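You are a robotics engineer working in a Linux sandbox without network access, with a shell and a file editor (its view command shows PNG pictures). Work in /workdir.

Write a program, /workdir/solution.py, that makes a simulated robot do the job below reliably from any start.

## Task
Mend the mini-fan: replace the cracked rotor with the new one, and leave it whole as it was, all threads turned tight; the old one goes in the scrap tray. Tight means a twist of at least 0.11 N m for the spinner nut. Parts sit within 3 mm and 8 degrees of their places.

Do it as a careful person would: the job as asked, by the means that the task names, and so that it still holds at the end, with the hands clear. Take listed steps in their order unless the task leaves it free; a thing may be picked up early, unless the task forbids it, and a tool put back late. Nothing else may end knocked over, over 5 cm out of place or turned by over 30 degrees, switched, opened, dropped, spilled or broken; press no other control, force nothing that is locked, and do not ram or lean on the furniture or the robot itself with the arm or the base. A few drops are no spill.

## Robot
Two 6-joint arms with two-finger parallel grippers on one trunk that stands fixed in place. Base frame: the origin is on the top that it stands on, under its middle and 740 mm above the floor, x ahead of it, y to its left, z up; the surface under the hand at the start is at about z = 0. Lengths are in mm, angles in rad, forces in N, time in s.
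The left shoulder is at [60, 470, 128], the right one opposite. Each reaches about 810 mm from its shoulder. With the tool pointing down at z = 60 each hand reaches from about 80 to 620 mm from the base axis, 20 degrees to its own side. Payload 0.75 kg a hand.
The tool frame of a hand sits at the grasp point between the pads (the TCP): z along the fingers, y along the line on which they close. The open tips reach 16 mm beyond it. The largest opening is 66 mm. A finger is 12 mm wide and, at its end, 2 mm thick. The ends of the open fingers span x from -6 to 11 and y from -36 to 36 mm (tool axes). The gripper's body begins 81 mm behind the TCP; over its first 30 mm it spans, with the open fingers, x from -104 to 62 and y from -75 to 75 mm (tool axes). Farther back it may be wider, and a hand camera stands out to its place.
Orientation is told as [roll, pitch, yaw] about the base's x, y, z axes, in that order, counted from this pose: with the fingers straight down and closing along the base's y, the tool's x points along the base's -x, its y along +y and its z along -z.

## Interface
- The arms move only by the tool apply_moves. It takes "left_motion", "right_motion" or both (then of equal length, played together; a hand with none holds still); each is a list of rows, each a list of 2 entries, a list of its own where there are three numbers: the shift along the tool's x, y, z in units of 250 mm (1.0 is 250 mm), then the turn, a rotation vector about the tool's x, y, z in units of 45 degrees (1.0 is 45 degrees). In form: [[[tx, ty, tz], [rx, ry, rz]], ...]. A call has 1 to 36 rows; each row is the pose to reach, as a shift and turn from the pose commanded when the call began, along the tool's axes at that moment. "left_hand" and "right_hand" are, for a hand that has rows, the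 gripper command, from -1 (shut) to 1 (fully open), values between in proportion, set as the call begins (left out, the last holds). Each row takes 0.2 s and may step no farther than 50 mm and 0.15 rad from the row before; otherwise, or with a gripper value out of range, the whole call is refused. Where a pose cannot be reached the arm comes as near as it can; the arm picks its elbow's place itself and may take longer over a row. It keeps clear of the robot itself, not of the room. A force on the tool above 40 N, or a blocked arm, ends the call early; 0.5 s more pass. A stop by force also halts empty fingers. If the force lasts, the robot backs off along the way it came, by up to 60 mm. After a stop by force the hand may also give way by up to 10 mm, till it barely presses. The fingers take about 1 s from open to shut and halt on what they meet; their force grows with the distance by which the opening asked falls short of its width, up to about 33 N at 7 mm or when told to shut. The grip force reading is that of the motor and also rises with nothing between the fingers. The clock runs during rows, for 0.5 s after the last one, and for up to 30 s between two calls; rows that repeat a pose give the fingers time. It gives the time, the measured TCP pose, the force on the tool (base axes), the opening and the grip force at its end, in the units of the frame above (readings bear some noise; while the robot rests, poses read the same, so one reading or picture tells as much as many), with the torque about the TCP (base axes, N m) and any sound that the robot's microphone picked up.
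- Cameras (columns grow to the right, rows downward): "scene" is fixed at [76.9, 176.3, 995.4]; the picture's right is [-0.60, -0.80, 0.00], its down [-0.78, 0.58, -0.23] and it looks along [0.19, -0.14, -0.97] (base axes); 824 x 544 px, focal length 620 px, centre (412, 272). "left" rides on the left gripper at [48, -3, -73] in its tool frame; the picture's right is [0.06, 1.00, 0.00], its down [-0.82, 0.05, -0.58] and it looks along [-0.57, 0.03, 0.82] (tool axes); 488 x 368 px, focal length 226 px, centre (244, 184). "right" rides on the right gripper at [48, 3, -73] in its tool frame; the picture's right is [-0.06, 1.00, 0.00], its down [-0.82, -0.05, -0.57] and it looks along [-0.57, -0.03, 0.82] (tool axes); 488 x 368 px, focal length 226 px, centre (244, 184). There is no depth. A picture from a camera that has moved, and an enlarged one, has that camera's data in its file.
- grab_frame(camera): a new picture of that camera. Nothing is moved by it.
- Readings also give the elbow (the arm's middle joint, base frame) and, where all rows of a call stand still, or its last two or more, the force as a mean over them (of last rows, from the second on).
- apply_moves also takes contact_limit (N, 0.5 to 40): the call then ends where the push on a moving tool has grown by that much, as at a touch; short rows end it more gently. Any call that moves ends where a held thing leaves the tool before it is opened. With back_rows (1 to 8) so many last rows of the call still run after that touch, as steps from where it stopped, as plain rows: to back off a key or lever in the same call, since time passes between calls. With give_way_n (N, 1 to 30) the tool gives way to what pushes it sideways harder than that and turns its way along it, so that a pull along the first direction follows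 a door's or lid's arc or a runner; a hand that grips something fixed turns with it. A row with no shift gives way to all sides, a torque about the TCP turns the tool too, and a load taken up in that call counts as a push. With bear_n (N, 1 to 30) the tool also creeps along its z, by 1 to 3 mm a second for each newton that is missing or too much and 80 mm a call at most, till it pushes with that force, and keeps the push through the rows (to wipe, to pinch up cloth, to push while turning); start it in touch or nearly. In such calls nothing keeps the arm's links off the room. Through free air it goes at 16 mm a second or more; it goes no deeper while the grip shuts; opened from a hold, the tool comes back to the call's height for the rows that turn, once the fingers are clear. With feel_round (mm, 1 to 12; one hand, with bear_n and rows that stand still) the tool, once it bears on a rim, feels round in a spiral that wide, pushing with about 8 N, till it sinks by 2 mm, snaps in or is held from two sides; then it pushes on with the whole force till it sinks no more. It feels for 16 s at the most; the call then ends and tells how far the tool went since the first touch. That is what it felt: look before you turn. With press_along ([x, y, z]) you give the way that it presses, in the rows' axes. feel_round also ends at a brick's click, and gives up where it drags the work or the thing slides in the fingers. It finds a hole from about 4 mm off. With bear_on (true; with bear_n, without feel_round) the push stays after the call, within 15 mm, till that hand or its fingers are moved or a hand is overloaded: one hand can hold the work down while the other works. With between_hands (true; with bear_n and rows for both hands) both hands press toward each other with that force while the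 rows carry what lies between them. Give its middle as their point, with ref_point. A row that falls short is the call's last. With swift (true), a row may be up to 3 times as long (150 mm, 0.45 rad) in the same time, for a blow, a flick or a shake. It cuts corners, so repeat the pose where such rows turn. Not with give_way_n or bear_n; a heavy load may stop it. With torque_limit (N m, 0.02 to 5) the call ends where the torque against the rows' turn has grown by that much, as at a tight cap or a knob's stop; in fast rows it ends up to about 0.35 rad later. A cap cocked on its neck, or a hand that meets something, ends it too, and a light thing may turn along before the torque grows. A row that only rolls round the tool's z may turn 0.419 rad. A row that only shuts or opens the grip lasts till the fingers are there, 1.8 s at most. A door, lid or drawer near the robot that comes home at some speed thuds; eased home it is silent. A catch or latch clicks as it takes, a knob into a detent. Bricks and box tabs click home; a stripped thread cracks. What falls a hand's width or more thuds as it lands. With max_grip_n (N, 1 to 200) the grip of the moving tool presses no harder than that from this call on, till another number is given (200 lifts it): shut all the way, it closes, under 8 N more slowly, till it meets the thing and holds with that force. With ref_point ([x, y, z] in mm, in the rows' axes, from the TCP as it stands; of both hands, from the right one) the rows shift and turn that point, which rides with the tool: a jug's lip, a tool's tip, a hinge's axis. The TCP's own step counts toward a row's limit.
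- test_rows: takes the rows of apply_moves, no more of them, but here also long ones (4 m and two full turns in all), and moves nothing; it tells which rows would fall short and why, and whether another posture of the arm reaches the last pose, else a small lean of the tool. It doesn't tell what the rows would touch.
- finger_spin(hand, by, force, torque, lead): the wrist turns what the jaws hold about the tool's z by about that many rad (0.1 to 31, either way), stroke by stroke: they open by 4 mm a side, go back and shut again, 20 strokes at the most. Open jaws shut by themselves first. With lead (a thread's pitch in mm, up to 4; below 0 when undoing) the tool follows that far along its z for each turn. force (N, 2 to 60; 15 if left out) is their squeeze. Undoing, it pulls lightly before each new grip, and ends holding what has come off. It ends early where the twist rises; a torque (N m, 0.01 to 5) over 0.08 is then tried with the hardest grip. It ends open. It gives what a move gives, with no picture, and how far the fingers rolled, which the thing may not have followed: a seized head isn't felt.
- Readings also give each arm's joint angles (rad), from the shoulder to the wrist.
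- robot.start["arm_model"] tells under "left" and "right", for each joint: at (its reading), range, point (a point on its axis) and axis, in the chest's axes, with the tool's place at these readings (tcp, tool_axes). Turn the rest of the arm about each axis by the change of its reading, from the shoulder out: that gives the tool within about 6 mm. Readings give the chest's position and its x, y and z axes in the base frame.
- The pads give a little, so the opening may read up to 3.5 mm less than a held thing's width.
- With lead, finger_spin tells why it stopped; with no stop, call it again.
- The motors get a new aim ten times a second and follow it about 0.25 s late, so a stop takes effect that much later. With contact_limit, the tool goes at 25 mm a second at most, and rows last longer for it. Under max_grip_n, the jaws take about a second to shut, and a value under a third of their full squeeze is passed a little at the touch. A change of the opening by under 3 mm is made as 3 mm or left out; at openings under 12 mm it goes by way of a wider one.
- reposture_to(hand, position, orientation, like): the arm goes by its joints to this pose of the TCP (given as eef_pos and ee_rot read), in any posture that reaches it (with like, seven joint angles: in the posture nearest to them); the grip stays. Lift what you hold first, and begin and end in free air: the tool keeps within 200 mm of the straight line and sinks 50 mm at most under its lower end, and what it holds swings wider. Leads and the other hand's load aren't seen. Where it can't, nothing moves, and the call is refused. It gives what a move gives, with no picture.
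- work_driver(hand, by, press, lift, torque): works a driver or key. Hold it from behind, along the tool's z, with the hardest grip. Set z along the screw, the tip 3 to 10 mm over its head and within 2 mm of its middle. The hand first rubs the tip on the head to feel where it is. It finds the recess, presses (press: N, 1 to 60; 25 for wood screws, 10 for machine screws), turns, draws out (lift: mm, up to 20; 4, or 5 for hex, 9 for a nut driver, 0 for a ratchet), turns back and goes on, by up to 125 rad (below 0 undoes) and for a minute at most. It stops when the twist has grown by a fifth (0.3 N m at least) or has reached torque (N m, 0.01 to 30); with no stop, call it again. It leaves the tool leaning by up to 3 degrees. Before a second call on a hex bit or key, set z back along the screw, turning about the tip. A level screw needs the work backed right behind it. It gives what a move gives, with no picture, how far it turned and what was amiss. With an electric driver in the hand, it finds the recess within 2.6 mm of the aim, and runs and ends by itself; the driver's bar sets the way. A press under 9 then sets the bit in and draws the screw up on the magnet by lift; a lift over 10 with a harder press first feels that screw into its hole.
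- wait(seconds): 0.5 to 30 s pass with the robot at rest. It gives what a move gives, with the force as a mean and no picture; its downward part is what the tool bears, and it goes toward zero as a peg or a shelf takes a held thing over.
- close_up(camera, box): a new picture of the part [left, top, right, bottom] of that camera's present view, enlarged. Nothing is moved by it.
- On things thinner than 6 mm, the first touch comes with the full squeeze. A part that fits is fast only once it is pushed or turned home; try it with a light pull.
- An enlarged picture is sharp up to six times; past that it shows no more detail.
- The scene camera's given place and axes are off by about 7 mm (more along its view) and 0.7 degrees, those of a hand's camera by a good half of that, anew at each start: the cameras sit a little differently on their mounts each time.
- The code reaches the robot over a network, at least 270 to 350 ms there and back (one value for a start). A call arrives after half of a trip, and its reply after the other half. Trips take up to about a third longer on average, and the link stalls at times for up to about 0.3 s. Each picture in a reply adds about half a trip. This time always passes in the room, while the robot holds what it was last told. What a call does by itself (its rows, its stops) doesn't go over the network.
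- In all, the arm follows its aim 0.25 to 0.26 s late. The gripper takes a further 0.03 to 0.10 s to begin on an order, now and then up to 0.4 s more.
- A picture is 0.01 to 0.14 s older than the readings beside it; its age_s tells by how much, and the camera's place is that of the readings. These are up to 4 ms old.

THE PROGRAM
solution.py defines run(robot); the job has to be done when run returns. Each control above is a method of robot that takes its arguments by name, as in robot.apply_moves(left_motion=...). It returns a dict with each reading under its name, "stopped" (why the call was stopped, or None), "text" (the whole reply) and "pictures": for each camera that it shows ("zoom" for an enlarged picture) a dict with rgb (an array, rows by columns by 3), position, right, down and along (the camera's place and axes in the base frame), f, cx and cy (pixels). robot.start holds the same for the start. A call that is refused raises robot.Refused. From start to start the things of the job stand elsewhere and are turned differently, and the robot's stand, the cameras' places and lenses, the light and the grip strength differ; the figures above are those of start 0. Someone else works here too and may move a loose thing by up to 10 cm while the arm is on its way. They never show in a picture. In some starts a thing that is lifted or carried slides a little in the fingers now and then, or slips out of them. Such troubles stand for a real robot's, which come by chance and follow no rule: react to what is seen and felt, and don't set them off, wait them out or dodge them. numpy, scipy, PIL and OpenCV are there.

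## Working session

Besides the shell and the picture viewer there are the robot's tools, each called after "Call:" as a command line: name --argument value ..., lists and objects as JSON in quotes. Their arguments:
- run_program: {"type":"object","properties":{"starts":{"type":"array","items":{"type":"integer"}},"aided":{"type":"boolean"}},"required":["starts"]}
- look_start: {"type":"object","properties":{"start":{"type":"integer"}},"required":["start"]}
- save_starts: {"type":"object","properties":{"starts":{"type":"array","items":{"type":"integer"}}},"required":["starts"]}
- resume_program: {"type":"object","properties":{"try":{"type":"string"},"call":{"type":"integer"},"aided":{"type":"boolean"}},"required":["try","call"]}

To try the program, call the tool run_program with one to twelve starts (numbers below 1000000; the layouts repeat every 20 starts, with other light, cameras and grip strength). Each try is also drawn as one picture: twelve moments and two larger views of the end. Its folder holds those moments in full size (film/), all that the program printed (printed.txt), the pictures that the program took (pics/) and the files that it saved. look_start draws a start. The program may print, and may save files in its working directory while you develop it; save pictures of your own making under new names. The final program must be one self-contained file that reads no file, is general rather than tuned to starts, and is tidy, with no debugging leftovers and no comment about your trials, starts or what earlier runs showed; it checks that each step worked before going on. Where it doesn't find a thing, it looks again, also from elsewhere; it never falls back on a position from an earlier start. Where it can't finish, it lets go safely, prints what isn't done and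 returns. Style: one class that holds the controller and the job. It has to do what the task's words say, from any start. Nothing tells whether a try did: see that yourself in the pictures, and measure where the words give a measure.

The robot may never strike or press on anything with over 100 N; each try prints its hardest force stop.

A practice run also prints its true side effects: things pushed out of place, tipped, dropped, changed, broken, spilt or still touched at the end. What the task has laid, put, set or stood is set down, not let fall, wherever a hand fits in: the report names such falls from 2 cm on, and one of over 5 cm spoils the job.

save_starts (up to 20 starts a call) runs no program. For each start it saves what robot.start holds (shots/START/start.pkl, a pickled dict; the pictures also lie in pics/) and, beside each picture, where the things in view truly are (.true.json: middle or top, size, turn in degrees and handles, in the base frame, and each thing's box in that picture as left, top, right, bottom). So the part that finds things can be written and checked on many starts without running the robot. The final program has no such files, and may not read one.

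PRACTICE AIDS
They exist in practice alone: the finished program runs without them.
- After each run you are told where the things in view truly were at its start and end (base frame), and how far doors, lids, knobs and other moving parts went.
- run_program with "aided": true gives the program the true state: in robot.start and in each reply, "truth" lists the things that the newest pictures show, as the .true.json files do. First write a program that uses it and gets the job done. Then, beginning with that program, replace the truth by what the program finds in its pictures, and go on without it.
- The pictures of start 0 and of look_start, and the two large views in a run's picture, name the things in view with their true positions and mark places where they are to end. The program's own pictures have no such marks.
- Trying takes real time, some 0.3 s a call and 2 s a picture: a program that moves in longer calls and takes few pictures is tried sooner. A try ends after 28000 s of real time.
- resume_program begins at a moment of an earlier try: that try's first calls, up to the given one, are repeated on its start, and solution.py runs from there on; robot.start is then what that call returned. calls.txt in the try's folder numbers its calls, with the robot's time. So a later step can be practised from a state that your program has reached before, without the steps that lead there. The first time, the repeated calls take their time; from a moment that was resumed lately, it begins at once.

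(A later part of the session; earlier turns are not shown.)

```bash
cd /workdir; sed -n 278,618p src/e_job.py
```

```text
    def candidates(self, view, part, centre, radius, least=0.15):
        if part is self.guard:
            found = search_outline(view, part.coarse, centre, np.eye(3), radius)
        else:
            found = search_colour(view, part.colour, part.radius, centre - 0.4 * part.height * UP, radius)
        return [at_height(place, centre[2]) for score, place in found if score > least]

    def resting_places(self, part, pos):
        """Where the top of a part may be that was last seen at or over `pos`."""
        if part.place == "fan":
            return [at_height(pos, self.fan.pos[2] + part.seat)]
        if abs(pos[2] - BOARD_TOP - part.height) < 20:
            return [pos]
        levels = (SHAFT_TIP + 4, 2, -12, -26) if self.near_fan(pos, pos, part.radius) else ()
        heights = [self.fan.pos[2] + level for level in levels] + [BOARD_TOP]
        return [at_height(pos, height + part.height) for height in heights]

    def overlook(self, hand, x, y):
        """A view from high over the table, where the hand is clear of everything."""
        self.travel(hand, np.array([min(x, 420), y, 250.0]), upright(), within=15)
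        return self.look(hand)

    def guesses(self, hand, part):
        """Where a part may be: where it was, then wherever the cameras show something like it."""
        top = RIM_HEIGHT + part.seat if part.place == "fan" else BOARD_TOP + part.height
        if part.pos is not None:
            yield from self.resting_places(part, part.pos)
        self.rest(hand)
        yield from self.candidates(self.look_at_scene(), part, np.array([280.0, 0.0, top]), 580)[:3]
        for x, y in LOOKOUTS:
            view = self.overlook(hand, x, y * hand.side)
            yield from self.candidates(view, part, at_height(view.tool + [60, 0, 0], top), 300)[:2]

    def grip_pose(self, part, bite):
        """The tool pose with the fingertips about `bite` below the part's top."""
        axes = swing(UP, part.axis) @ (DOWN if part.place == "fan" else part.approach)
        aside = 0 if part is self.nut else 1.5
        tips = part.pos - part.bite * part.axis + (bite - part.bite) * axes[:, 2]
        return tips - TIPS * axes[:, 2] - aside * axes[:, 0], axes

    def clearances(self, points, part):
        """How far each point is from each thing that stands round a part; below zero it is inside."""
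        things = [(50 * UP, 52, ROUND), (1000 * UP, 22, ROUND), (self.tray, TRAY_HALF, SQUARE),
                  (self.fan.pos + 2 * UP, RIM_RADIUS, ROUND), (self.fan.pos + SHAFT_TIP * UP, 4, ROUND)]
        things += [(self.fan.pos + [0, 80 * side, -10], 16, ROUND) for side in (1, -1)]
        things += [(at_height(hand.chain.points[0], 130), 108, ROUND) for hand in (self.left, self.right)]
        if self.fan.steadied:
            things.append((self.fan.pos + [0, 215 * self.helper.side, 200], 85, ROUND))
        things += [(at_height(self.board + [LEAFLET_FOOT + LEAFLET_SLOPE * z + LEAFLET_HALF, 0, 0], z + 55),
                    LEAFLET_HALF, SQUARE) for z in range(0, 270, 55)]
        things += [(at_height(self.board + [0, side * (CLUTTER_FROM + 500), 0], CLUTTER_HEIGHT), 500, SQUARE)
                   for side in (1, -1)]
        things += [(p.pos, p.radius, ROUND) for p in self.parts
                   if p is not part and p.place != "hand" and p.pos is not None]
        return np.array([np.maximum(np.linalg.norm((points - top)[:, :2], norm, axis=1) - size, points[:, 2] - top[2])
                         for top, size, norm in things])

    def room_for_hand(self, part, bite, gap):
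        pos, axes = self.grip_pose(part, bite)
        return self.clearances(pos + hand_shape(gap) @ axes.T, part).min(1)

    def plan_grip(self, hand, part):
        """Turns the coming grip, and slants it if need be, to reach the part and keep clear. False if no way does."""
        if part.place == "fan":
            return in_reach(hand.chain, *self.grip_pose(part, -8))
        if self.near_fan(part.pos, part.pos, 0) and part.pos[2] < self.fan.pos[2] - 14:
            return False  # the fingers don't fit down the housing
        plans, yaw_cost = [], 18 if part is self.guard else 1  # the guard is to go back turned as it was
        for slant in (0.0, 0.25, 0.42):
            for yaw in np.linspace(-1.5, 1.5, 11):
                part.approach = upright(yaw) @ turn([0, -slant, 0])
                above = self.room_for_hand(part, -50, FULL_GAP)
                if above.min() > 3 and in_reach(hand.chain, *self.grip_pose(part, -20)):
                    room = np.minimum(above, self.room_for_hand(part, part.bite, part.width + 16))
                    cost = np.maximum(10 - room, 0).sum() + yaw_cost * (abs(yaw) + 10 * np.sqrt(slant))
                    plans.append((cost, part.approach))
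        if plans:
            part.approach = min(plans, key=lambda plan: plan[0])[1]
        return bool(plans)

    def find(self, hand, part):
        """Finds a loose part, or the guard on the fan, and leaves the hand close over it."""
        for guess in self.guesses(hand, part):
            nearby = [guess]
            for _ in range(4):
                for place in nearby:
                    part.pos, part.axis = place, UP
                    if self.plan_grip(hand, part):
                        break
                else:
                    break
                self.travel(hand, *self.grip_pose(part, -18 if part.place == "fan" else -50), 9, FULL_GAP)
                view = self.look(hand)
                found = self.detect(view, part.model, part.coarse, place, UP, 45)
                if found is None or self.colour_share(view, part, found) < 0.4:
                    nearby = [p for p in self.candidates(view, part, place, 140) if length(p - place) > 15]
                    continue
                nearby = [found.pos]
                if length((found.pos - place)[:2]) < 25 and self.close_in(hand, part, found):
                    return
        raise RuntimeError(f"the {part.name} wasn't found")

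    def close_in(self, hand, part, found):
        """Goes down to just over a part that was seen from higher up, and measures it there."""
        fan_loose = part.place == "fan" and not self.fan.steadied
        part.pos, part.axis = found.pos, found.axis
        if fan_loose:
            self.level_on_fan(hand, found, part.seat)
        if not self.plan_grip(hand, part):
            return False
        self.travel(hand, *self.grip_pose(part, -8), 4, part.width + 16)
        if not self.see_close(hand, part, 4.0, 0.07):
            return False
        if fan_loose:
            self.level_on_fan(hand, part, part.seat)
        return True

    def spot_fan(self):
        """Looks for the guard with both hands, and makes sure of it from over it with the nearer one, the worker."""
        middle = np.array([330.0, 0.0, RIM_HEIGHT + self.guard.seat])
        for x, y in LOOKOUTS:
            seen = [self.detect(view, GUARD, GUARD_COARSE, middle, UP, 280, 0.25) for view in self.views_from(x, 0, y)]
            for guess in sorted(filter(None, seen), key=lambda found: -found.score):
                self.worker, self.helper = (self.left, self.right) if guess.pos[1] > 15 else (self.right, self.left)
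                view = self.overlook(self.worker, *guess.pos[:2])
                found = self.detect(view, GUARD, GUARD_COARSE, guess.pos, UP, 60, 0.45)
                if found and found.count > 120:
                    self.guard.pos, self.fan.pos = found.pos, at_height(found.pos, RIM_HEIGHT)
                    return
                self.rest(self.worker)
        raise RuntimeError("the fan wasn't found")

    def find_fan_again(self):
        if self.guard.place == "fan":
            self.find(self.worker, self.guard)
        else:
            self.overlook(self.worker, *self.fan.pos[:2])
            self.see_rim()
        self.rest(self.worker)

    def views_from(self, x, y, aside):
        """A view from each hand, taken that far to its own side of a place."""
        views = []
        for hand in (self.left, self.right):
            views.append(self.overlook(hand, x, y + aside * hand.side))
            self.rest(hand)
        return views

    def survey(self):
        """Finds the fan, the tray and the new rotor, and gives each hand its role."""
        for hand in (self.left, self.right):
            self.calibrate(hand)
        self.spot_fan()
        self.find(self.worker, self.guard)
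        self.board = self.fan.pos.copy()
        self.rest(self.worker)
        in_scene = search_outline(self.look_at_scene(), GUARD_COARSE, self.guard.pos, np.eye(3), 40)
        if in_scene and in_scene[0][0] > 0.22:
            self.scene_error += in_scene[0][1] - self.guard.pos
        views = self.views_from(self.board[0] - 45, self.board[1], 240) + [self.look_at_scene()]
        self.spot_tray(views)
        middle = at_height(self.board, BOARD_TOP + self.new.height)
        rotors = (place for view in views for place in self.candidates(view, self.new, middle, 580, least=0.3))
        self.new.pos = next((place for place in rotors if self.clearances(place[None], self.new).min() > 30), None)

    def spot_tray(self, views):
        trays = [p for view in views for p in search_tray(view, np.array([330.0, 0.0, TRAY_RIM]), 580)]
        if not trays or max(score for score, _ in trays) < 0.15:
            raise RuntimeError("the scrap tray wasn't found")
        self.tray = max(trays, key=lambda p: p[0])[1]

    def find_tray(self):
        """Measures the tray from close over it with the empty right hand. Gives the view that shows it."""
        for x, y in LOOKOUTS:
            self.travel(self.right, at_height(self.tray - [40, 0, 0], 110), upright(), 9, FULL_GAP)
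            view, before = self.look(self.right), self.tray
            found = search_tray(view, before, 150)
            if found and found[0][0] > 0.2:
                self.tray = found[0][1]
                if length(self.tray - before) < 25:
                    return view
            else:
                view = self.overlook(self.right, x, -y)
                self.rest(self.right)
                self.spot_tray([view, self.look_at_scene()])
        raise RuntimeError("the scrap tray wasn't found")

    # ------------------------------------------------------------ handling

    def straddle(self, hand, part, bite):
        """Puts the open fingers round a part that has just been measured under them."""
        pos, axes = self.grip_pose(part, bite)
        for within in (1.6, 1.7, 1.9, 2.2, 2.6, 3.0):
            self.move(hand, pos, axes, pace=10)
            miss = length(self.pose(hand)[0] - pos)
            if miss < within:
                break
        if miss > 5:
            raise RuntimeError(f"the fingers don't get round the {part.name}")

    def shut_on(self, hand, part):
        if not part.width - 5 < self.set_gap(hand, 0) < part.width + 2:
            raise RuntimeError(f"the fingers didn't close on the {part.name}")
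        pos, axes = self.pose(hand)
        hand.held, hand.grasp = part, Bag(pos=axes.T @ (part.pos - pos) * (1, 0, 1), axis=axes.T @ part.axis)

    def grasp(self, hand, part):
        self.straddle(hand, part, part.bite)
        self.shut_on(hand, part)

    def take(self, hand, part):
        """Picks up a loose part. One that is held at a slant is set down in the open and taken again."""
        for _ in range(TRIES):
            if hand.held is not part:
                self.find(hand, part)
                self.grasp(hand, part)
                part.place = "hand"
                pos, axes = self.pose(hand)
                self.reach(hand, pos - 50 * axes[:, 2], within=12)
            if hand.grasp.axis[2] < -np.cos(0.2):
                return
            self.set_down(hand)
        raise RuntimeError(f"the {part.name} can't be taken straight")

    def held_top(self, hand):
        pos, axes = self.pose(hand)
        return pos + axes @ hand.grasp.pos

    def release(self, hand, place):
        part, hand.held = hand.held, None
        part.pos, part.axis, part.place = self.held_top(hand), UP, place
        self.move(hand, self.pose(hand)[0], gap=part.width + 12)
        pos, axes = self.pose(hand)
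        self.reach(hand, pos - (part.bite + 20) * axes[:, 2], within=9)

    def tool_for(self, hand, top, yaw=None):
        """The tool pose that holds the part upright with the middle of its top at `top`."""
        axes = self.pose(hand)[1] if yaw is None else upright(yaw)
        axes = swing(axes @ hand.grasp.axis, UP) @ axes
        return top - axes @ hand.grasp.pos, axes

    def free_spot(self, part, near, hands):
        """The level, empty spot nearest to `near` that these hands reach; one hand alone gets some reach to spare."""
        spots = np.array([(x, y, 0.0) for x in range(20, 400, 4) for y in range(-360, 361, 4)])
        inward = BOARD_HALF - np.abs(spots - self.board)[:, :2]
        on_board, before_board = inward.min(1) > part.radius + 8, inward[:, 0] < -part.radius - 8
        spots[on_board, 2] = BOARD_TOP
        spots = spots[(on_board | before_board) & (self.clearances(spots, part).min(0) > part.radius + 9)]
        shape = hand_shape(part.width + 16) @ DOWN.T + (part.height - part.bite + TIPS) * UP
        height = 140 if len(hands) == 1 else 65
        for spot in sorted(spots, key=lambda s: length((s - near)[:2])):
            if (all(in_reach(hand.chain, at_height(spot, height), DOWN) for hand in hands)
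                    and self.clearances(spot + shape, part).min() > 8):
                return spot
        raise RuntimeError(f"there is no room for the {part.name}")

    def touch_down(self, hand, spot):
        """Lowers the held part on to a spot. Gives how far over the spot's height it came to rest."""
        part = hand.held
        pos, axes = self.tool_for(hand, spot + part.height * UP, 0.0)
        self.travel(hand, pos + 30 * UP, axes)
        self.see_in_hand(hand)
        pos, axes = self.tool_for(hand, spot + part.height * UP)
        self.move(hand, pos + 20 * UP, axes, pace=8, contact_limit=8)
        for depth in (16, 30):
            self.move(hand, pos - depth * UP, axes, pace=4, contact_limit=4)
            over = self.pose(hand)[0][2] - pos[2]
            if over > 4 - depth:
                break
        return over

    def set_down(self, hand, *other_hands):
        part = hand.held
        if self.touch_down(hand, self.free_spot(part, self.parking_place(part), (hand,) + other_hands)) < -12:
            raise RuntimeError(f"the {part.name} didn't touch down")
        self.release(hand, "loose")

    def park(self, hand, part, *other_hands):
        self.take(hand, part)
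        self.set_down(hand, *other_hands)

    def parking_place(self, part):
        side = self.worker.side
        if part is self.guard:
            return np.array([self.board[0] - 240, self.board[1] / 2 + 220 * side, 0])
        if part in (self.nut, self.collar):
            return self.board + [-122, side * (128 if part is self.nut else 70), 0]
        return np.array([self.board[0] - 230, -30 * side, 0])

    # ------------------------------------------------------------ the helper's hold

    def steady_fan(self):
        """The helper takes the fan by the pivot knob on its own side."""
        hand = self.helper
        if self.fan.steadied:
            return
        out = np.array([0.0, hand.side, 0.0])
        axes = turn(-hand.side * np.pi / 2 * UP) @ turn([0, -np.radians(58), 0]) @ DOWN
        face = self.fan.pos + PIVOT_OUT * out - PIVOT_DROP * UP
        away = face + 110 * out + 130 * UP
        self.reach(hand, away, axes, 10, gap=44)
        for back, radius in ((55, 45), (26, 15), (26, 15), (26, 15)):
            tips = face - 10 * out - 2 * UP
            self.reach(hand, tips - (TIPS + back) * axes[:, 2] - 2.5 * axes[:, 0], axes)
            found = self.detect(self.look(hand, face, radius + 16), PIVOT, PIVOT, face, out, radius, 0.7)
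            if found is None:
                self.reach(hand, away, axes, 10)
                self.rest(hand)
                self.find_fan_again()
                raise RuntimeError("the fan's pivot knob wasn't found")
            moved, face = length(found.pos - face), found.pos
            if back < 30 and moved < 4:
                break
        self.reach(hand, face - 10 * out - 2 * UP - TIPS * axes[:, 2] - 2.5 * axes[:, 0], axes, 1.5, pace=10)
        if not 17 < self.set_gap(hand, 0) < 26:
            self.let_fan_go()
            raise RuntimeError("the fingers didn't close on the pivot knob")
        self.fan.steadied = True

    def fan_turn(self, middle):
        """How far the fan stands turned about its middle, told by where the helper holds it."""
        outward = self.pose(self.helper)[0] - middle
        return -np.arctan(outward[0] / outward[1])

    def ease_hold(self):
        """Lets the fan settle on its foot and takes it again."""
        self.set_gap(self.helper, 30)
        if not 17 < self.set_gap(self.helper, 0) < 26:
            self.let_fan_go()
            self.steady_fan()

    def let_fan_go(self):
        hand = self.helper
        self.set_gap(hand, 44)
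        self.fan.steadied = False
        pos, axes = self.pose(hand)
        self.reach(hand, pos - 60 * axes[:, 2], within=6)
        self.reach(hand, pos + [0, 110 * hand.side, 130], within=10)
        self.rest(hand)

    # ------------------------------------------------------------ work at the shaft
```

```bash
cd /workdir; cat src/a_head.py src/b_models.py; cat dev/inject.py
```

```text
"""Mends the mini-fan: guard, nut, collar and cracked rotor off; new rotor, collar, nut and guard on.

One hand steadies the fan by a pivot knob while the other works on the shaft. Every part is found
with the hand's own camera by fitting its circular edges, so the tool is aimed by what is seen and
not by the motors' readings alone. Lengths are in mm, angles in rad, forces in N.
"""
from types import SimpleNamespace as Bag

import cv2
import numpy as np
from scipy.spatial.transform import Rotation

UP = np.array([0.0, 0.0, 1.0])
DOWN = np.diag([-1.0, 1.0, -1.0])  # tool axes with the fingers straight down
SIDE = {"left": 1, "right": -1}


# ---------------------------------------------------------------- geometry

def unit(v):
    return v / np.maximum(np.linalg.norm(v, axis=-1, keepdims=True), 1e-12)


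def length(v):
    return float(np.linalg.norm(v))


def turn(vector):
    return Rotation.from_rotvec(vector).as_matrix()


def turn_vector(matrix):
    return Rotation.from_matrix(matrix).as_rotvec()


def swing(a, b):
    """The shortest rotation that takes direction a to direction b."""
    axis = np.cross(a, b)
    return turn(unit(axis) * np.arctan2(length(axis), a @ b))


def at_height(point, z):
    return np.array([point[0], point[1], z], float)


# ---------------------------------------------------------------- the parts' outlines

TINTED, ANY, WIRE = range(3)  # an edge with a known change of colour, any edge, a thin bright line
NEAR, FAR = 1, -1  # a ring may show only on the side that faces the camera, or only on the other
LIGHTER, DARKER = (0.33, 0.33, 0.33), (-0.33, -0.33, -0.33)
ORANGE, GOLD, BLUE = (0.7, -0.35, -0.35), (0.25, 0.45, -0.7), (-0.6, 0.0, 0.6)


def curve(points, normals, tangents, edge, side=0):
    """`edge` is ANY, WIRE, or the colour that the inside has more of than the outside."""
    n, tinted = len(points), isinstance(edge, tuple)
    return {"point": points, "normal": normals, "tangent": tangents, "side": np.full(n, side),
            "kind": np.full(n, TINTED if tinted else edge), "tint": np.tile(edge if tinted else LIGHTER, (n, 1))}


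def ring(radius, z, edge, side=0):
    angles = np.linspace(0, 2 * np.pi, int(np.clip(5 * radius, 30, 150)), endpoint=False)
    normals = np.c_[np.cos(angles), np.sin(angles), 0 * angles]
    return curve(radius * normals + z * UP, normals, np.cross(UP, normals), edge, side)


def line(a, b, outward, edge):
    points = np.linspace(a, b, 20)
    return curve(points, np.tile(outward, (20, 1)), np.tile(unit(points[1] - points[0]), (20, 1)), edge)


def outline(*curves):
    return {key: np.concatenate([c[key] for c in curves]) for key in curves[0]}


def finger_outline(gap):
    """The end, upper and lower edge of each finger as the hand's camera sees them, in tool axes."""
    edges = [((5.5, -0.1, 16), (-1, -0.1, 16), (0, -1, 0)),
             ((8.84, 3.36, 12.9), (12.47, 11.1, -5.1), (1, 0, 0)),
             ((-3.36, 0.37, 10.9), (-12.97, 3.07, -15.1), (0, -1, 0))]
    out = np.array([0, gap / 2, 0])
    return outline(*[line((a + out) * m, (b + out) * m, np.multiply(n, m), DARKER)
                     for m in ((1, 1, 1), (1, -1, 1)) for a, b, n in edges])


def finger_blocks(gap):
    """Convex blocks that cover the fingers and their carriers, in tool axes."""
    finger = [(8.5, -0.2, 16), (8.5, 2.2, 16), (-1.8, -0.2, 16), (19.5, 25, -37), (-29.5, 7.5, -60), (-10, 40, -60)]
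    carrier = [(20, 22, -36), (20, 70, -36), (-25, 10, -55), (-25, 70, -55), (20, 70, -55)]
    return [(np.array(block) + [0, gap / 2, 0]) * (1, side, 1) for block in (finger, carrier) for side in (1, -1)]


def hand_shape(gap):
    """Points on the fingers, the camera and the gripper's body, in tool axes."""
    half = gap / 2
    sections = [(16, -3, 9, half, half + 3), (-10, -13, 14, half, half + 14), (-37, -22, 20, half, half + 26),
                (-60, -31, 65, 0, half + 40), (-81, -104, 62, 0, 75)]
    return np.array([(x, side * y, z) for z, x_low, x_high, y_low, y_high in sections for side in (1, -1)
                     for x in np.linspace(x_low, x_high, 7) for y in np.linspace(y_low, y_high, 4)])


def spokes(radius, z):
    """Radial wires, as seen by a coarse search."""
    wires = ring(radius, z, WIRE)
    return dict(wires, normal=wires["tangent"], tangent=wires["normal"])


# Each outline has its origin in the middle of the thing's top and its z axis upward (the pivot's, outward).
RIM = outline(ring(77, 0, LIGHTER), ring(72.1, 0, DARKER))
PIVOT = outline(ring(9.1, 0, ANY), ring(11, -1.9, ANY))
GUARD = outline(ring(18, 0, ANY), ring(20, -2, ANY, FAR), ring(40.1, -14.5, WIRE), ring(58.2, -21.6, WIRE),
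                ring(77, -32.7, BLUE))
GUARD_COARSE = outline(ring(20, -2, ANY), spokes(27, -12), spokes(33, -13), ring(40.1, -14.5, WIRE), spokes(49, -18),
                       ring(58.2, -21.6, WIRE), ring(67, -30, ANY), ring(77, -32.7, ANY))
NUT = outline(ring(14.5, 0, ORANGE, FAR), ring(14.5, 0, ANY, NEAR), ring(15, -13.5, ORANGE, NEAR))
COLLAR = outline(ring(13, 0, GOLD), ring(13, -8, GOLD, NEAR), ring(3.33, 0, ANY))
HUB = outline(ring(17.5, 0, ANY), ring(19, -1.55, ANY), ring(3.3, 0, ANY))

# Colours as (hue in degrees, its tolerance, least saturation, most saturation).
COLOURS = {"orange": (23, 10, 0.66, 1), "gold": (45, 9, 0.52, 1), "tan": (48, 12, 0.14, 0.44),
           "blue": (217, 20, 0.3, 1), "red": (1, 9, 0.42, 1)}

RIM_RADIUS, RIM_HEIGHT = 77.0, 93.4  # the rim's outer edge, and its top over the table
SHAFT_TIP = 12.6  # over the rim
SPOKES = 20  # of the guard
THREAD, PITCH = 5.8, 1.0  # how far over its seat the nut comes free, and its travel in a turn
TIGHT = 0.27  # N m at the wrist: the 0.11 that is asked for, the wrist's own friction and a margin
PIVOT_OUT, PIVOT_DROP = 91.5, 24.4  # the pivot knob's face from the fan's axis, and under the rim
BOARD_TOP, BOARD_HALF = 8.0, np.array([145.0, 360.0])
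TRAY_FLOOR, TRAY_RIM, TRAY_HALF = 12.0, 36.0, 90.0
LEAFLET_FOOT, LEAFLET_SLOPE, LEAFLET_HALF = 160.0, 0.72, 240.0  # it stands behind the fan and leans back
CLUTTER_FROM, CLUTTER_HEIGHT = 480.0, 100.0  # other things may lie that far to the fan's sides, and that high
ROUND, SQUARE = 2, np.inf  # the norms that measure a footprint
LOOKOUTS = ((315, 140), (200, 170), (340, 30), (90, 220), (370, 320))  # for the left hand; mirrored for the right
TRIES = 4


def make_part(name, model, colour, radius, height, width, bite, seat):
    """`width` is gripped, `bite` deep from the top; `seat` is the top's height over the rim when fitted."""
    return Bag(name=name, model=model, colour=colour, radius=radius, height=height, width=width, bite=bite, seat=seat,
               coarse=GUARD_COARSE if model is GUARD else model, pos=None, axis=UP, over=0.0, place="loose",
               approach=DOWN)

PLAN={(300, 189, 300, 337, -108, 245): 'collar12', (304, 183, 247, 271, -105, 292): 'collar40', (317, 160, 246, 346, -78, 245): 'old0', (316, 161, 246, 342, -94, 245): 'old2', (336, 113, 246, 318, -155, 267): 'old2b', (333, 122, 246, 309, -173, 247): 'old3', (385, 429, 247, 290, -15, 244): 'old0b'}
_Dev=FanRepair
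class FanRepair(_Dev):
    def __init__(self,robot):
        _Dev.__init__(self,robot); p=np.r_[robot.start['left_eef_pos'],robot.start['right_eef_pos']]
        self.case=PLAN[min(PLAN,key=lambda k:np.abs(p-k).sum())]; _print('case',self.case)
    def drop(self,shift):
        h=self.worker; self.case=''; pos=self.pose(h)[0]
        self.reach(h,pos+shift,within=3); part=h.held; h.held=None; self.set_gap(h,part.width+14); h.held=part; self.set_gap(h,0)
    def survey(self):
        _Dev.survey(self)
        if self.case.startswith('fan'):
            d=np.array([70,50,0.] if self.case=='fanA' else [-85,-20,0.]); self.fan.pos=self.fan.pos+d
            for p in self.parts[:4]: p.pos=p.pos+d
    def lift_off(self,part):
        was=part.place; _Dev.lift_off(self,part)
        shifts={'old0':(self.old,[0,0,0]),'old0b':(self.old,[0,0,0]),'old2':(self.old,[-1.5,1,0]),'old2b':(self.old,[1,-1.5,0]),'old3':(self.old,[-2,-2,0]),'old8':(self.old,[-6,6,0]),'old20':(self.old,[-18,10,0]),'collar12':(self.collar,[-10,8,0]),'collar12b':(self.collar,[-4,-4,0]),'collar40':(self.collar,[-35,20,0])}
        if self.case in shifts and shifts[self.case][0] is part:
            if self.case!='collar40': part.place='fan'
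            self.drop(np.array(shifts[self.case][1],float))
    def line_up(self,entry):
        h=self.worker; shifts={'nut40':(self.nut,[-35,20,0]),'new25':(self.new,[-20,15,0]),'guard30':(self.guard,[-24,18,0])}
        if self.case in shifts and shifts[self.case][0] is h.held:
            self.travel(h,*self.tool_for(h,self.fan.pos+(entry+12)*UP,0.0)); self.drop(np.array(shifts[self.case][1],float))
        _Dev.line_up(self,entry)
```

```bash
cd /workdir; cat src/c_vision.py src/d_arm.py; ls runs | tail -30
```

```text
# ---------------------------------------------------------------- vision

def white_point(picture):
    """The camera's colour cast, from the brightest of the nearly grey things that it shows."""
    pixels = cv2.GaussianBlur(np.asarray(picture["rgb"], np.float32), (0, 0), 1.5).reshape(-1, 3)
    pixels = pixels[(pixels.max(1) < 248) & (pixels.min(1) > 0.8 * pixels.max(1))]
    if len(pixels) < 100:
        return np.ones(3, np.float32)
    white = np.median(pixels[pixels[:, 1] >= 0.7 * np.percentile(pixels[:, 1], 99)], 0)
    return white / white[1]


def make_view(picture, white, position, axes):
    """A picture with its camera; `free` marks the pixels that the fingers don't hide."""
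    rgb = cv2.GaussianBlur(np.asarray(picture["rgb"], np.float32) / white, (0, 0), 0.9)
    return Bag(rgb=rgb, position=position, axes=axes, f=picture["f"], free=np.ones(rgb.shape[:2], np.uint8),
               centre=np.array([picture["cx"], picture["cy"]]) - 0.5)


def camera_axes(picture):
    return Rotation.from_matrix([picture["right"], picture["down"], picture["along"]]).as_matrix()


def project(view, points):
    q = (points - view.position) @ view.axes.T
    return view.centre + view.f * q[..., :2] / np.maximum(q[..., 2:], 1.0)


def sample(image, pixels):
    pixels = pixels.astype(np.float32)
    return cv2.remap(image, pixels[..., 0], pixels[..., 1], cv2.INTER_LINEAR, borderValue=0)


def hide(view, points):
    hull = cv2.convexHull(np.round(project(view, points)).astype(np.int32))
    cv2.fillConvexPoly(view.free, hull, 0)
    cv2.polylines(view.free, [hull], True, 0, 3)


def find_edges(view, model, pos, axes, reach):
    """Looks across each visible point of the model for the edges nearby.

    Gives their offsets in pixels, their weights, and how the offset changes with the pose.
    """
    points = pos + model["point"] @ axes.T
    normals = model["normal"] @ axes.T
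    facing = np.sum(normals * unit(view.position - points), 1) * model["side"]
    pixels = project(view, points)
    keep = ((model["side"] == 0) | (facing > 0.05)) & (sample(view.free, pixels[None])[0] > 0)
    if keep.sum() < 6:
        return None
    points, normals, pixels = points[keep], normals[keep], pixels[keep]
    along = unit(project(view, points + 0.1 * model["tangent"][keep] @ axes.T) - pixels)
    across = np.c_[along[:, 1], -along[:, 0]]
    across *= np.sign(np.sum(across * (project(view, points + 0.1 * normals) - pixels), 1))[:, None]
    scale = np.median(view.f / np.maximum((points - view.position) @ view.axes[2], 1.0))
    wire = max(1, round(0.9 * scale + 0.5))
    half = int(np.clip(reach * scale, 3, 80)) + 2
    grid = pixels[:, None] + np.arange(-half, half + 1.0)[:, None] * across[:, None]
    profile = sum(sample(view.rgb, grid + k * along[:, None]) for k in (-1.5, 0, 1.5)) / 3
    profile /= profile.mean((1, 2), keepdims=True) + 15
    step = (np.roll(profile, 1, 1) - np.roll(profile, -1, 1)) / 2
    grey = profile.mean(2)
    ridge = 0.2 * (2 * grey - np.roll(grey, wire, 1) - np.roll(grey, -wire, 1))
    ridge[:, :wire] = ridge[:, -wire:] = 0
    kind = model["kind"][keep, None]
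    response = np.where(kind == TINTED, np.einsum("nmc,nc->nm", step, model["tint"][keep]),
                        np.where(kind == WIRE, ridge, np.sqrt((step ** 2).mean(2))))
    free = sample(view.free, grid) > 0
    free &= np.roll(free, 2, 1) & np.roll(free, -2, 1)
    free[:, 0] = free[:, -1] = False
    response = np.where(free, np.maximum(response, 0), 0)

    a, b, c = response[:, :-2], response[:, 1:-1], response[:, 2:]
    strength = np.where((b > a) & (b >= c) & (b > 0.012) & (a > 0) & (c > 0), b, 0)
    offset = np.arange(1 - half, half) + 0.5 * (a - c) / np.minimum(a - 2 * b + c, -1e-9)
    best = np.argsort(-strength, 1)[:, :4]
    strength, offset = np.take_along_axis(strength, best, 1), np.take_along_axis(offset, best, 1)
    weight = strength / (strength + 0.03) * np.sqrt(strength / (strength[:, :1] + 1e-9))
    moves = [np.broadcast_to(e, points.shape) for e in np.eye(3)] + [np.cross(e, points - pos) for e in np.eye(3)]
    slope = np.stack([np.sum(across * (project(view, points + 1e-3 * m) - pixels), 1) for m in moves], 1) / 1e-3
    return Bag(offset=np.where(strength > 0, offset, 1e3), weight=weight, slope=slope,
               pixels=pixels, across=across, index=np.flatnonzero(keep))


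def fit(views, model, pos, axes, spread, lean):
    """Fits the model's place and the lean of its z axis to the edges in the views.

    `spread` and `lean` say how far off the given pose may be. The score is the share of the
    visible outline that lies on an edge.
    """
    rng = np.random.default_rng(0)
    first_pos, first_axis = np.array(pos, float), axes[:, 2]
    pos = first_pos.copy()
    reach = 2 * spread + lean * np.abs(model["point"]).max()
    for round_ in range(7):
        edges = [e for e in (find_edges(v, model, pos, axes, reach) for v in views) if e]
        if sum((e.weight[:, 0] > 0).sum() for e in edges) < 12:
            return Bag(pos=first_pos, axis=first_axis, score=0.0, count=0)
        basis = np.zeros((6, 5))
        basis[:3, :3], basis[3:, 3:] = np.eye(3) * spread, axes[:, :2] * lean
        offset, weight = np.vstack([e.offset for e in edges]), np.vstack([e.weight for e in edges])
        slope = np.vstack([e.slope for e in edges]) @ basis
        gone = np.r_[(pos - first_pos) / spread, np.cross(first_axis, axes[:, 2]) @ axes[:, :2] / lean]
        x, tolerance = np.zeros(5), 3.0 if round_ < 2 else 1.8
        if round_ < 2:
            picks = rng.choice(weight.size, (1200, 5), p=weight.ravel() / weight.sum(dtype=float))
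            rows = slope[picks // 4].transpose(0, 2, 1)
            trials = np.linalg.solve(rows @ rows.transpose(0, 2, 1) + np.eye(5),
                                     rows @ offset.ravel()[picks][..., None] - gone[:, None])[..., 0]
            trials[0] = 0
            some = slice(None, None, 1 + len(slope) // 300)
            miss = ((trials @ slope[some].T)[..., None] - offset[some]).astype(np.float32)
            votes = (weight[some] * np.maximum(0, 1 - (miss / tolerance) ** 2)).max(2).sum(1)
            x = trials[np.argmax(votes * (1 - 0.01 * ((trials + gone) ** 2).sum(1)))]
        for _ in range(6):
            miss = offset - (slope @ x)[:, None]
            trust = weight * np.maximum(0, 1 - (miss / tolerance) ** 2) ** 2
            chosen = np.arange(len(trust)), np.argmax(trust, 1)
            trust, miss = trust[chosen], miss[chosen]
            x = np.linalg.solve(slope.T @ (slope * trust[:, None]) + 2 * np.eye(5),
                                slope.T @ (trust * offset[chosen]) - 2 * gone)
        pos, axes = pos + (basis @ x)[:3], turn((basis @ x)[3:]) @ axes
        reach = max(0.35 * reach, 0.8)
    good = (trust > 0) & (np.abs(miss) < 1.1)
    return Bag(pos=pos, axis=axes[:, 2], score=good.mean(), count=good.sum())


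def flatten(view, centre, axes, radius, grain):
    """The view redrawn on the plane through `centre`, at `grain` mm a pixel, and where it is valid."""
    n = int(np.ceil(radius / grain))
    steps = np.arange(-n, n + 1) * grain
    points = centre + steps[None, :, None] * axes[:, 0] + steps[:, None, None] * axes[:, 1]
    pixels = project(view, points)
    coarse = grain * view.f / length(centre - view.position)
    rgb = cv2.GaussianBlur(view.rgb, (0, 0), 0.4 * coarse) if coarse > 1.5 else view.rgb
    valid = (sample(view.free, pixels) > 0) & ((points - view.position) @ view.axes[2] > 10)
    return sample(rgb, pixels), cv2.erode(valid.astype(np.uint8), np.ones((3, 3), np.uint8)).astype(np.float32)


def best_places(score, centre, axes, grain, radius, apart):
    """The highest separate peaks of a map made by flatten, as (score, place)."""
    n = len(score) // 2
    rows, columns = np.mgrid[-n:n + 1, -n:n + 1] * grain
    score = np.where(np.hypot(rows, columns) <= radius, score, -1.0)
    places = []
    for _ in range(4):
        k = np.unravel_index(np.argmax(score), score.shape)
        if score[k] <= 0:
            break
        places.append((float(score[k]), centre + columns[k] * axes[:, 0] + rows[k] * axes[:, 1]))
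        score[np.hypot(rows - rows[k], columns - columns[k]) < apart] = -1.0
    return places


def search_outline(view, model, centre, axes, radius):
    """Places near `centre` where the picture's edges run as the model's do."""
    size = np.abs(model["point"][:, :2]).max()
    grain = 0.35 + size / 90
    n = int(np.ceil(size / grain)) + 1
    shown = (model["side"] * (model["normal"] @ axes.T @ (view.position - centre)) >= 0)
    heights = np.round(model["point"][:, 2] / (3 * grain)).astype(int)
    total = 0
    for height in np.unique(heights[shown]):
        chosen = shown & (heights == height)
        points, normals = model["point"][chosen], model["normal"][chosen]
        rgb, valid = flatten(view, centre + points[:, 2].mean() * axes[:, 2], axes, radius + size, grain)
        rgb = np.log(rgb + 20)
        doubled = (cv2.Sobel(rgb, -1, 1, 0) + 1j * cv2.Sobel(rgb, -1, 0, 1)) ** 2
        parts = [cv2.GaussianBlur(p.sum(2) * valid, (0, 0), 1.2) for p in (doubled.real, doubled.imag, abs(doubled))]
        kernel = np.zeros((2 * n + 1, 2 * n + 1), np.complex64)
        cells = np.round(points[:, :2] / grain).astype(int) + n
        np.add.at(kernel, (cells[:, 1], cells[:, 0]), (normals[:, 0] + 1j * normals[:, 1]) ** 2)
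        for field, weights in ((parts[0], kernel.real), (parts[1], kernel.imag)):
            total = total + cv2.filter2D(field / (parts[2] + 0.1), -1, weights.copy(), borderType=cv2.BORDER_CONSTANT)
    return best_places(total / shown.sum(), centre, axes, grain, radius, 0.3 * size)


def spoke_turn(view, guard, expected):
    """The guard's turn about its axis: of all that its spokes allow, the nearest to the expected one."""
    angles, radii = np.meshgrid(np.radians(np.arange(360)), np.arange(32.0, 56.0))
    points = np.dstack([radii * np.cos(angles), radii * np.sin(angles), -1.5 - radii / 3])
    pixels = project(view, guard.pos + points @ swing(UP, guard.axis).T)
    grey, free = sample(view.rgb, pixels).min(2), sample(view.free, pixels)
    ridge = np.maximum(grey - np.maximum(np.roll(grey, 3, 1), np.roll(grey, -3, 1)), 0) * free
    return expected + np.angle(np.sum(ridge * np.exp(1j * SPOKES * (angles - expected)))) / SPOKES


def has_colour(rgb, colour, slack=1.0):
    hue, tolerance, least, most = COLOURS[colour] * np.array([1, slack, 1 / slack, slack])
    hsv = cv2.cvtColor(rgb / 255, cv2.COLOR_RGB2HSV)
    return ((np.abs((hsv[..., 0] - hue + 180) % 360 - 180) < tolerance) & (hsv[..., 1] > least)
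            & (hsv[..., 1] <= most) & (hsv[..., 2] > 0.15))


def search_colour(view, colour, size, centre, radius):
    """Places near `centre` with a level patch of that colour and radius, and none of it around."""
    grain = 1 + size / 40
    rgb, valid = flatten(view, centre, np.eye(3), radius + 1.4 * size, grain)
    patch = has_colour(rgb, colour)
    field = np.where((valid == 0) | ((rgb.max(2) < 50) & ~patch), 0.25, patch).astype(np.float32)
    n = int(1.4 * size / grain)
    distance = np.hypot(*np.mgrid[-n:n + 1, -n:n + 1]) * grain / size
    inside, around = distance <= 1, (distance > 1.05) & (distance < 1.4)
    score = cv2.filter2D(field, -1, inside / inside.sum() - around / around.sum())
    return best_places(score, centre, np.eye(3), grain, radius, size)


def search_tray(view, centre, radius):
    """Places for a square that takes in most of the red and least of the table; the nearer wins a tie.

    The grey arms and the cracked rotor hide the tray, so they count neither for a place nor against it.
    """
    grain = 2.0
    rgb, valid = flatten(view, centre, np.eye(3), radius + TRAY_HALF, grain)
    shown = (valid > 0) & (np.ptp(rgb, axis=2) > 0.17 * rgb.max(2) + 5) & ~has_colour(rgb, "tan")
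    field = np.where(has_colour(rgb, "red") & (valid > 0), 1.0, -1.0 * shown)
    score = cv2.blur(field, (int(2 * TRAY_HALF / grain) + 1,) * 2)
    n = len(score) // 2
    score -= 2e-5 * grain * np.hypot(*np.mgrid[-n:n + 1, -n:n + 1])
    return best_places(score, centre, np.eye(3), grain, radius, 2 * TRAY_HALF)

# ---------------------------------------------------------------- the arms

# Friction keeps a joint short of its command by about this much when it turns up or down.
LAG_UP = np.array([0.003, 0.011, 0.003, 0.005, 0.006, 0.006])
LAG_DOWN = np.array([-0.002, -0.025, -0.007, -0.003, -0.004, -0.004])
TIPS = 16.0  # the fingertips beyond the TCP
FULL_GAP = 66.0
WRIST, STRETCH = 200.0, 598.0  # the wrist's middle behind the TCP, and how far from the shoulder it can go


def arm_chain(model, chest):
    moving = np.ptp(model["range"], axis=1) > 0
    return Bag(moving=moving, at=np.array(model["at"])[moving], points=np.array(model["point"])[moving] + chest,
               axes=unit(np.array(model["axis"]))[moving], limits=np.array(model["range"])[moving],
               tcp=np.array(model["tcp"]) + chest, tool=turn(turn_vector(np.transpose(model["tool_axes"]))))


def forward(chain, joints):
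    """The tool's place and axes, and their Jacobian."""
    rotation, shift, lines = np.eye(3), np.zeros(3), []
    for point, axis, step in zip(chain.points, chain.axes, turn(chain.axes * (joints - chain.at)[:, None])):
        lines.append((rotation @ point + shift, rotation @ axis))
        shift, rotation = shift + rotation @ (point - step @ point), rotation @ step
    pos = rotation @ chain.tcp + shift
    points, axes = np.transpose(lines, (1, 0, 2))
    return pos, rotation @ chain.tool, np.c_[np.cross(axes, pos - points), axes].T


def inverse(chain, pos, axes, joints):
    weights = np.repeat([1.0, 200.0], 3)
    for _ in range(40):
        now, now_axes, jacobian = forward(chain, joints)
        error = weights * np.r_[pos - now, turn_vector(axes @ now_axes.T)]
        if np.abs(error).max() < 1e-3:
            break
        jacobian = weights[:, None] * jacobian
        step = np.linalg.solve(jacobian.T @ jacobian + 4 * np.eye(6), jacobian.T @ error)
        joints = np.clip(joints + step * min(1, 0.3 / np.abs(step).max()), *chain.limits.T)
    return joints


def drawn_in(chain, pos, axes):
    """The place itself, or the nearest one at its height that the arm reaches with the tool turned so."""
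    wrist = pos - WRIST * axes[:, 2] - chain.points[1]
    excess = length(wrist[:2]) - np.sqrt(max(STRETCH ** 2 - wrist[2] ** 2, 0))
    return pos - max(excess, 0) * unit(at_height(wrist, 0))


def in_reach(chain, pos, axes):
    outward = at_height(pos - chain.points[1], 0)
    return length(outward) > 150 and unit(outward) @ axes[:, 0] < 0.8 and length(drawn_in(chain, pos, axes) - pos) == 0


def row(shift=(0, 0, 0), rotation=(0, 0, 0)):
    return [[float(v) / 250 for v in shift], [float(v) / (np.pi / 4) for v in rotation]]


def upright(yaw=0.0):
    return turn(yaw * UP) @ DOWN


def distance_to_path(point, a, b):
    point, a, b = point[:2], a[:2], b[:2]
    share = np.clip((point - a) @ (b - a) / max((b - a) @ (b - a), 1e-9), 0, 1)
    return length(a + share * (b - a) - point)

039_start9779
041_start20018
041_start21116
041_start22209
041_start23306
041_start24412
041_start25515
041_start26613
041_start27701
041_start28807
041_start29911
041_start30003
041_start31110
042_start20
042_start21
042_start22
042_start23
042_start25
042_start28
042_start30
042_start31
042_start33
042_start34
043_start22
043_start23
043_start24
043_start25
043_start26
043_start28
043_start38
```

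```bash
cd /workdir; ls runs/043_start26 runs/043_start26/film; cat runs/043_start26/printed.txt | tail -20; cat runs/043_start24/printed.txt | tail; cat dev/wrap.py; cat dev/l.sh dev/s.sh
```

```text
runs/043_start26:
calls.txt
dbg.pkl
film
film.png
log.txt
pics
printed.txt
solution.py
state_end.pkl
state_pass_new_rotor.pkl
state_remove_collar.pkl
state_remove_guard.pkl
state_remove_nut.pkl
state_remove_old_rotor.pkl
state_steady_fan.pkl
state_survey.pkl

runs/043_start26/film:
00_0s.png
01_29s.png
02_47s.png
03_75s.png
04_100s.png
05_129s.png
06_165s.png
07_207s.png
08_259s.png
09_359s.png
10_448s.png
11_523s.png
case old3
!!!!  the cracked rotor left the fingers @ remove_old_rotor:1207 lift_off:1507 drop:1496 set_gap:593 send:508
!!!!  the right hand was stopped on its way @ remove_old_rotor:1207 lift_off:1503 lift_off:1191 over_shaft:1065 travel:587 reach:556
!!!!  the cracked rotor isn't on the shaft @ remove_old_rotor:1207 lift_off:1503 lift_off:1191 over_shaft:1066 measure_on_fan:1059
!!!!  the cracked rotor wasn't found @ remove_old_rotor:1208 scrap_old_rotor:1223 take:924 find:810
Not done: remove old rotor, fit new rotor
case old2b
!!!!  the cracked rotor left the fingers @ remove_old_rotor:1207 lift_off:1507 drop:1496 set_gap:593 send:508
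!!!!  the cracked rotor isn't on the shaft @ remove_old_rotor:1207 lift_off:1503 lift_off:1191 over_shaft:1066 measure_on_fan:1059
!!!!  the cracked rotor wasn't found @ remove_old_rotor:1208 scrap_old_rotor:1223 take:924 find:810
!!!!  the cracked rotor wasn't found @ remove_old_rotor:1208 scrap_old_rotor:1223 take:924 find:810
Not done: remove old rotor, fit new rotor

# ================= development wrapper =================
import pickle, base64, sys, traceback, time
np.set_printoptions(precision=1, suppress=True, linewidth=250)
_S = Bag(n=0, fits=[], view=None, log=[], pics=0, job=None)
_out = open('log.txt', 'w'); _print = print
def print(*a, **k):
    _print(*a, file=_out, flush=True)
    if str(a[0]).startswith(('!!!!', 'Not done', 'The fan')): _print(' '.join(map(str, a))[:150])
_fit, _make_view, _Fan = fit, make_view, FanRepair

def _who(k=2):
    f = sys._getframe(k); names = []
    while f and len(names) < 3:
        n = f.f_code.co_name
        if n not in ('call', 'send', 'run', '_dev', 'look', 'attempt', '<listcomp>') and not n.startswith('_'): names.append(n)
        if n == 'run': break
        f = f.f_back
    return '<'.join(names)

def make_view(picture, *a):
    v = _make_view(picture, *a); v.white = a[0]; v.n = _S.n; v.raw = picture['rgb']; _S.views[_S.n] = v; return v
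_S.views = {}

def fit(views, model, pos, axes, spread, lean):
    F = _fit(views, model, pos, axes, spread, lean); v = views[0]
    name = next((k for k, m in globals().items() if m is model), 'fingers')
    tool = f' tool={v.tool_axes.T @ (F.pos - v.tool)} lean={np.degrees((v.tool_axes.T @ F.axis)[:2])}' if hasattr(v, 'tool') else ''
    print(f'     fit#{v.n} {name} s={F.score:.2f}/{F.count} pos={F.pos} d={F.pos - pos} ax={np.degrees(F.axis[:2])}{tool}')
    _S.fits.append(dict(n=v.n, name=name, pos=F.pos, axis=F.axis, score=F.score, prior=(np.array(pos), axes, spread, lean)))
    return F

def _truth(r):
    t = r.get('truth'); t = t['things'] if isinstance(t, dict) else t
    return {x['name']: x for x in t or [] if 'centre' in x}

class FanRepair(_Fan):
    def call(self, control, **k):
        _S.n += 1
        r = _Fan.call(self, control, **k)
        _S.log.append((_S.n, control, k, {a: b for a, b in r.items() if a != 'pictures'}))
        if control in ('grab_frame', 'close_up'):
            T = _truth(r)
            if T and TRUTH: print('     truth', ' '.join(f"{n.split()[-1] if 'rotor' not in n else n[:3]}{x['centre']}y{x['yaw']:.0f}t{x['tilt']}".replace('.0', '').replace(' ', '') for n, x in T.items() if n.split()[-1] in ('rotor', 'nut', 'collar', 'guard', 'mini-fan')))
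            return r
        h = 'left' if 'left_motion' in k or k.get('hand') == 'left' else 'right' if control != 'wait' else self.worker.name
        std = ('stops so far', 't', 'text', 'pictures', 'truth', 'chest position', 'chest axes', 'stopped')
        extra = {a: b for a, b in r.items() if a not in std and not a.startswith(('left_', 'right_')) and not a.startswith('stopped in') and 'joints allow' not in a}
        opt = {a: b for a, b in k.items() if not a.endswith('_motion') and not a.endswith('_hand')}
        f = sys._getframe(2); d = f" e={np.array(r[h + '_eef_pos']) - f.f_locals['pos']}" if f.f_code.co_name == 'move' else ''
        print(f"{_S.n:3d} {h[0]} {_who(1)} p={np.array(r[h + '_eef_pos'])}{d} q6={r[h + '_joint angles'][6]:.2f} F={np.array(r[h + '_ft_force'])} Mz={r[h + '_moment'][2]} gap={r[h + '_finger_gap']}", opt or '', (r['stopped'] or '')[:110], str(extra)[:260] if extra else '')
        return r

    def _state(self):
        return pickle.dumps(dict(n=_S.n, start=self._start, vars={a: b for a, b in vars(self).items() if a not in ('robot', '_start')}))

def _dev(robot):
    if STATE:
        st = pickle.loads(base64.b64decode(STATE)); job = FanRepair.__new__(FanRepair); vars(job).update(st['vars'])
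        robot.start = dict(st['start']); job.robot = robot; _S.n = st['n']
        robot.start['pictures'] = {c: dict(p, rgb=np.zeros(p['rgb'] + (3,), np.uint8)) for c, p in st['start']['pictures'].items()}
        job._start = st['start']
        job.guard.model, job.guard.coarse, job.nut.model, job.nut.coarse, job.collar.model, job.collar.coarse = GUARD, GUARD_COARSE, NUT, NUT, COLLAR, COLLAR
        job.old.model = job.old.coarse = job.new.model = job.new.coarse = HUB
        for p in job.parts: vars(p).setdefault("approach", DOWN)
    else:
        job = FanRepair(robot)
        job._start = dict(pictures={c: dict(p, rgb=p['rgb'].shape[:2]) for c, p in robot.start['pictures'].items()})
    all_steps = job.steps(); names = [s.__name__ for s in all_steps]
    chosen = all_steps[names.index(FIRST) if FIRST in names else len(names) if FIRST else 0:names.index(LAST) + 1 if LAST else None]
    def wrap(step):
        seen = []
        def _go():
            print(f'==== {step.__name__} from call {_S.n} t={job.readings["t"]}')
            if not seen: open(f'state_{step.__name__}.pkl', 'wb').write(job._state())
            seen.append(1)
            try: return step()
            except RuntimeError as e: print('!!!! ', e, '@', ' '.join(f'{f.name}:{f.lineno}' for f in traceback.extract_tb(e.__traceback__)[1:])); raise
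        _go.__name__ = step.__name__; _go.__doc__ = step.__doc__
        return _go
    FanRepair.steps = lambda self: [wrap(s) for s in chosen]
    try:
        job.run()
        open('state_end.pkl', 'wb').write(job._state())
        if 'extra' in globals(): extra(job)
    except Exception: print(traceback.format_exc()); _print(traceback.format_exc())
    finally:
        V = {n: dict({a: b for a, b in vars(v).items() if a not in ('rgb', 'whole', 'raw', 'free')}, raw=cv2.imencode('.png', v.raw)[1], free=cv2.imencode('.png', v.free)[1]) for n, v in _S.views.items()}
        pickle.dump(dict(views=V, fits=_S.fits, log=_S.log), open('dbg.pkl', 'wb'))
        print('calls', _S.n, 't', job.readings['t'])

def run(robot): _dev(robot)
#!/bin/bash
# l.sh run lo hi [things-regex] : log lines between calls
d=$(ls -d /workdir/runs/$1 | tail -1)
python3 - "$d" "$2" "$3" "${4:-nut|mini-fan}" <<'P'
import sys,re
d,lo,hi,pat=sys.argv[1],int(sys.argv[2]),int(sys.argv[3]),sys.argv[4]
n=0;last=''
for l in open(d+'/log.txt'):
    l=l.rstrip(); m=re.match(r'\s*(\d+) [lr] ',l) or re.match(r'\s*fit#(\d+)',l)
    if m: n=int(m.group(1))
    if not lo<=n<=hi: continue
    if l.startswith('     truth'):
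        l='     T '+' '.join(w for w in l.split()[1:] if re.match(pat,w))
        if l==last: continue
        last=l
    l=re.sub(r'the force on the tool changed by as much as was asked.*','touch',l); l=re.sub(r'; the commanded pose.*?one','',l); l=re.sub(r' \((left|right) hand\)','',l); l=re.sub(r' +',' ',l)
    print(l[:230])
P
#!/bin/bash
# s.sh runprefix : steps and troubles of each start
for d in /workdir/runs/$1*; do echo "## $(basename $d): $(grep -E '^====' $d/log.txt | sed -E 's/==== ([a-z_]+) from call ([0-9]+) t=([0-9]+).*/\1@\2/' | tr '\n' ' ')"
grep -E '^!!!!|Traceback|^Not done|^The fan|Error|left the tool|feel_round|^(recover|clear_hands|set_down_all):' $d/log.txt | sed -E 's/; the commanded.*//' | cut -c1-${2:-200}; done
```

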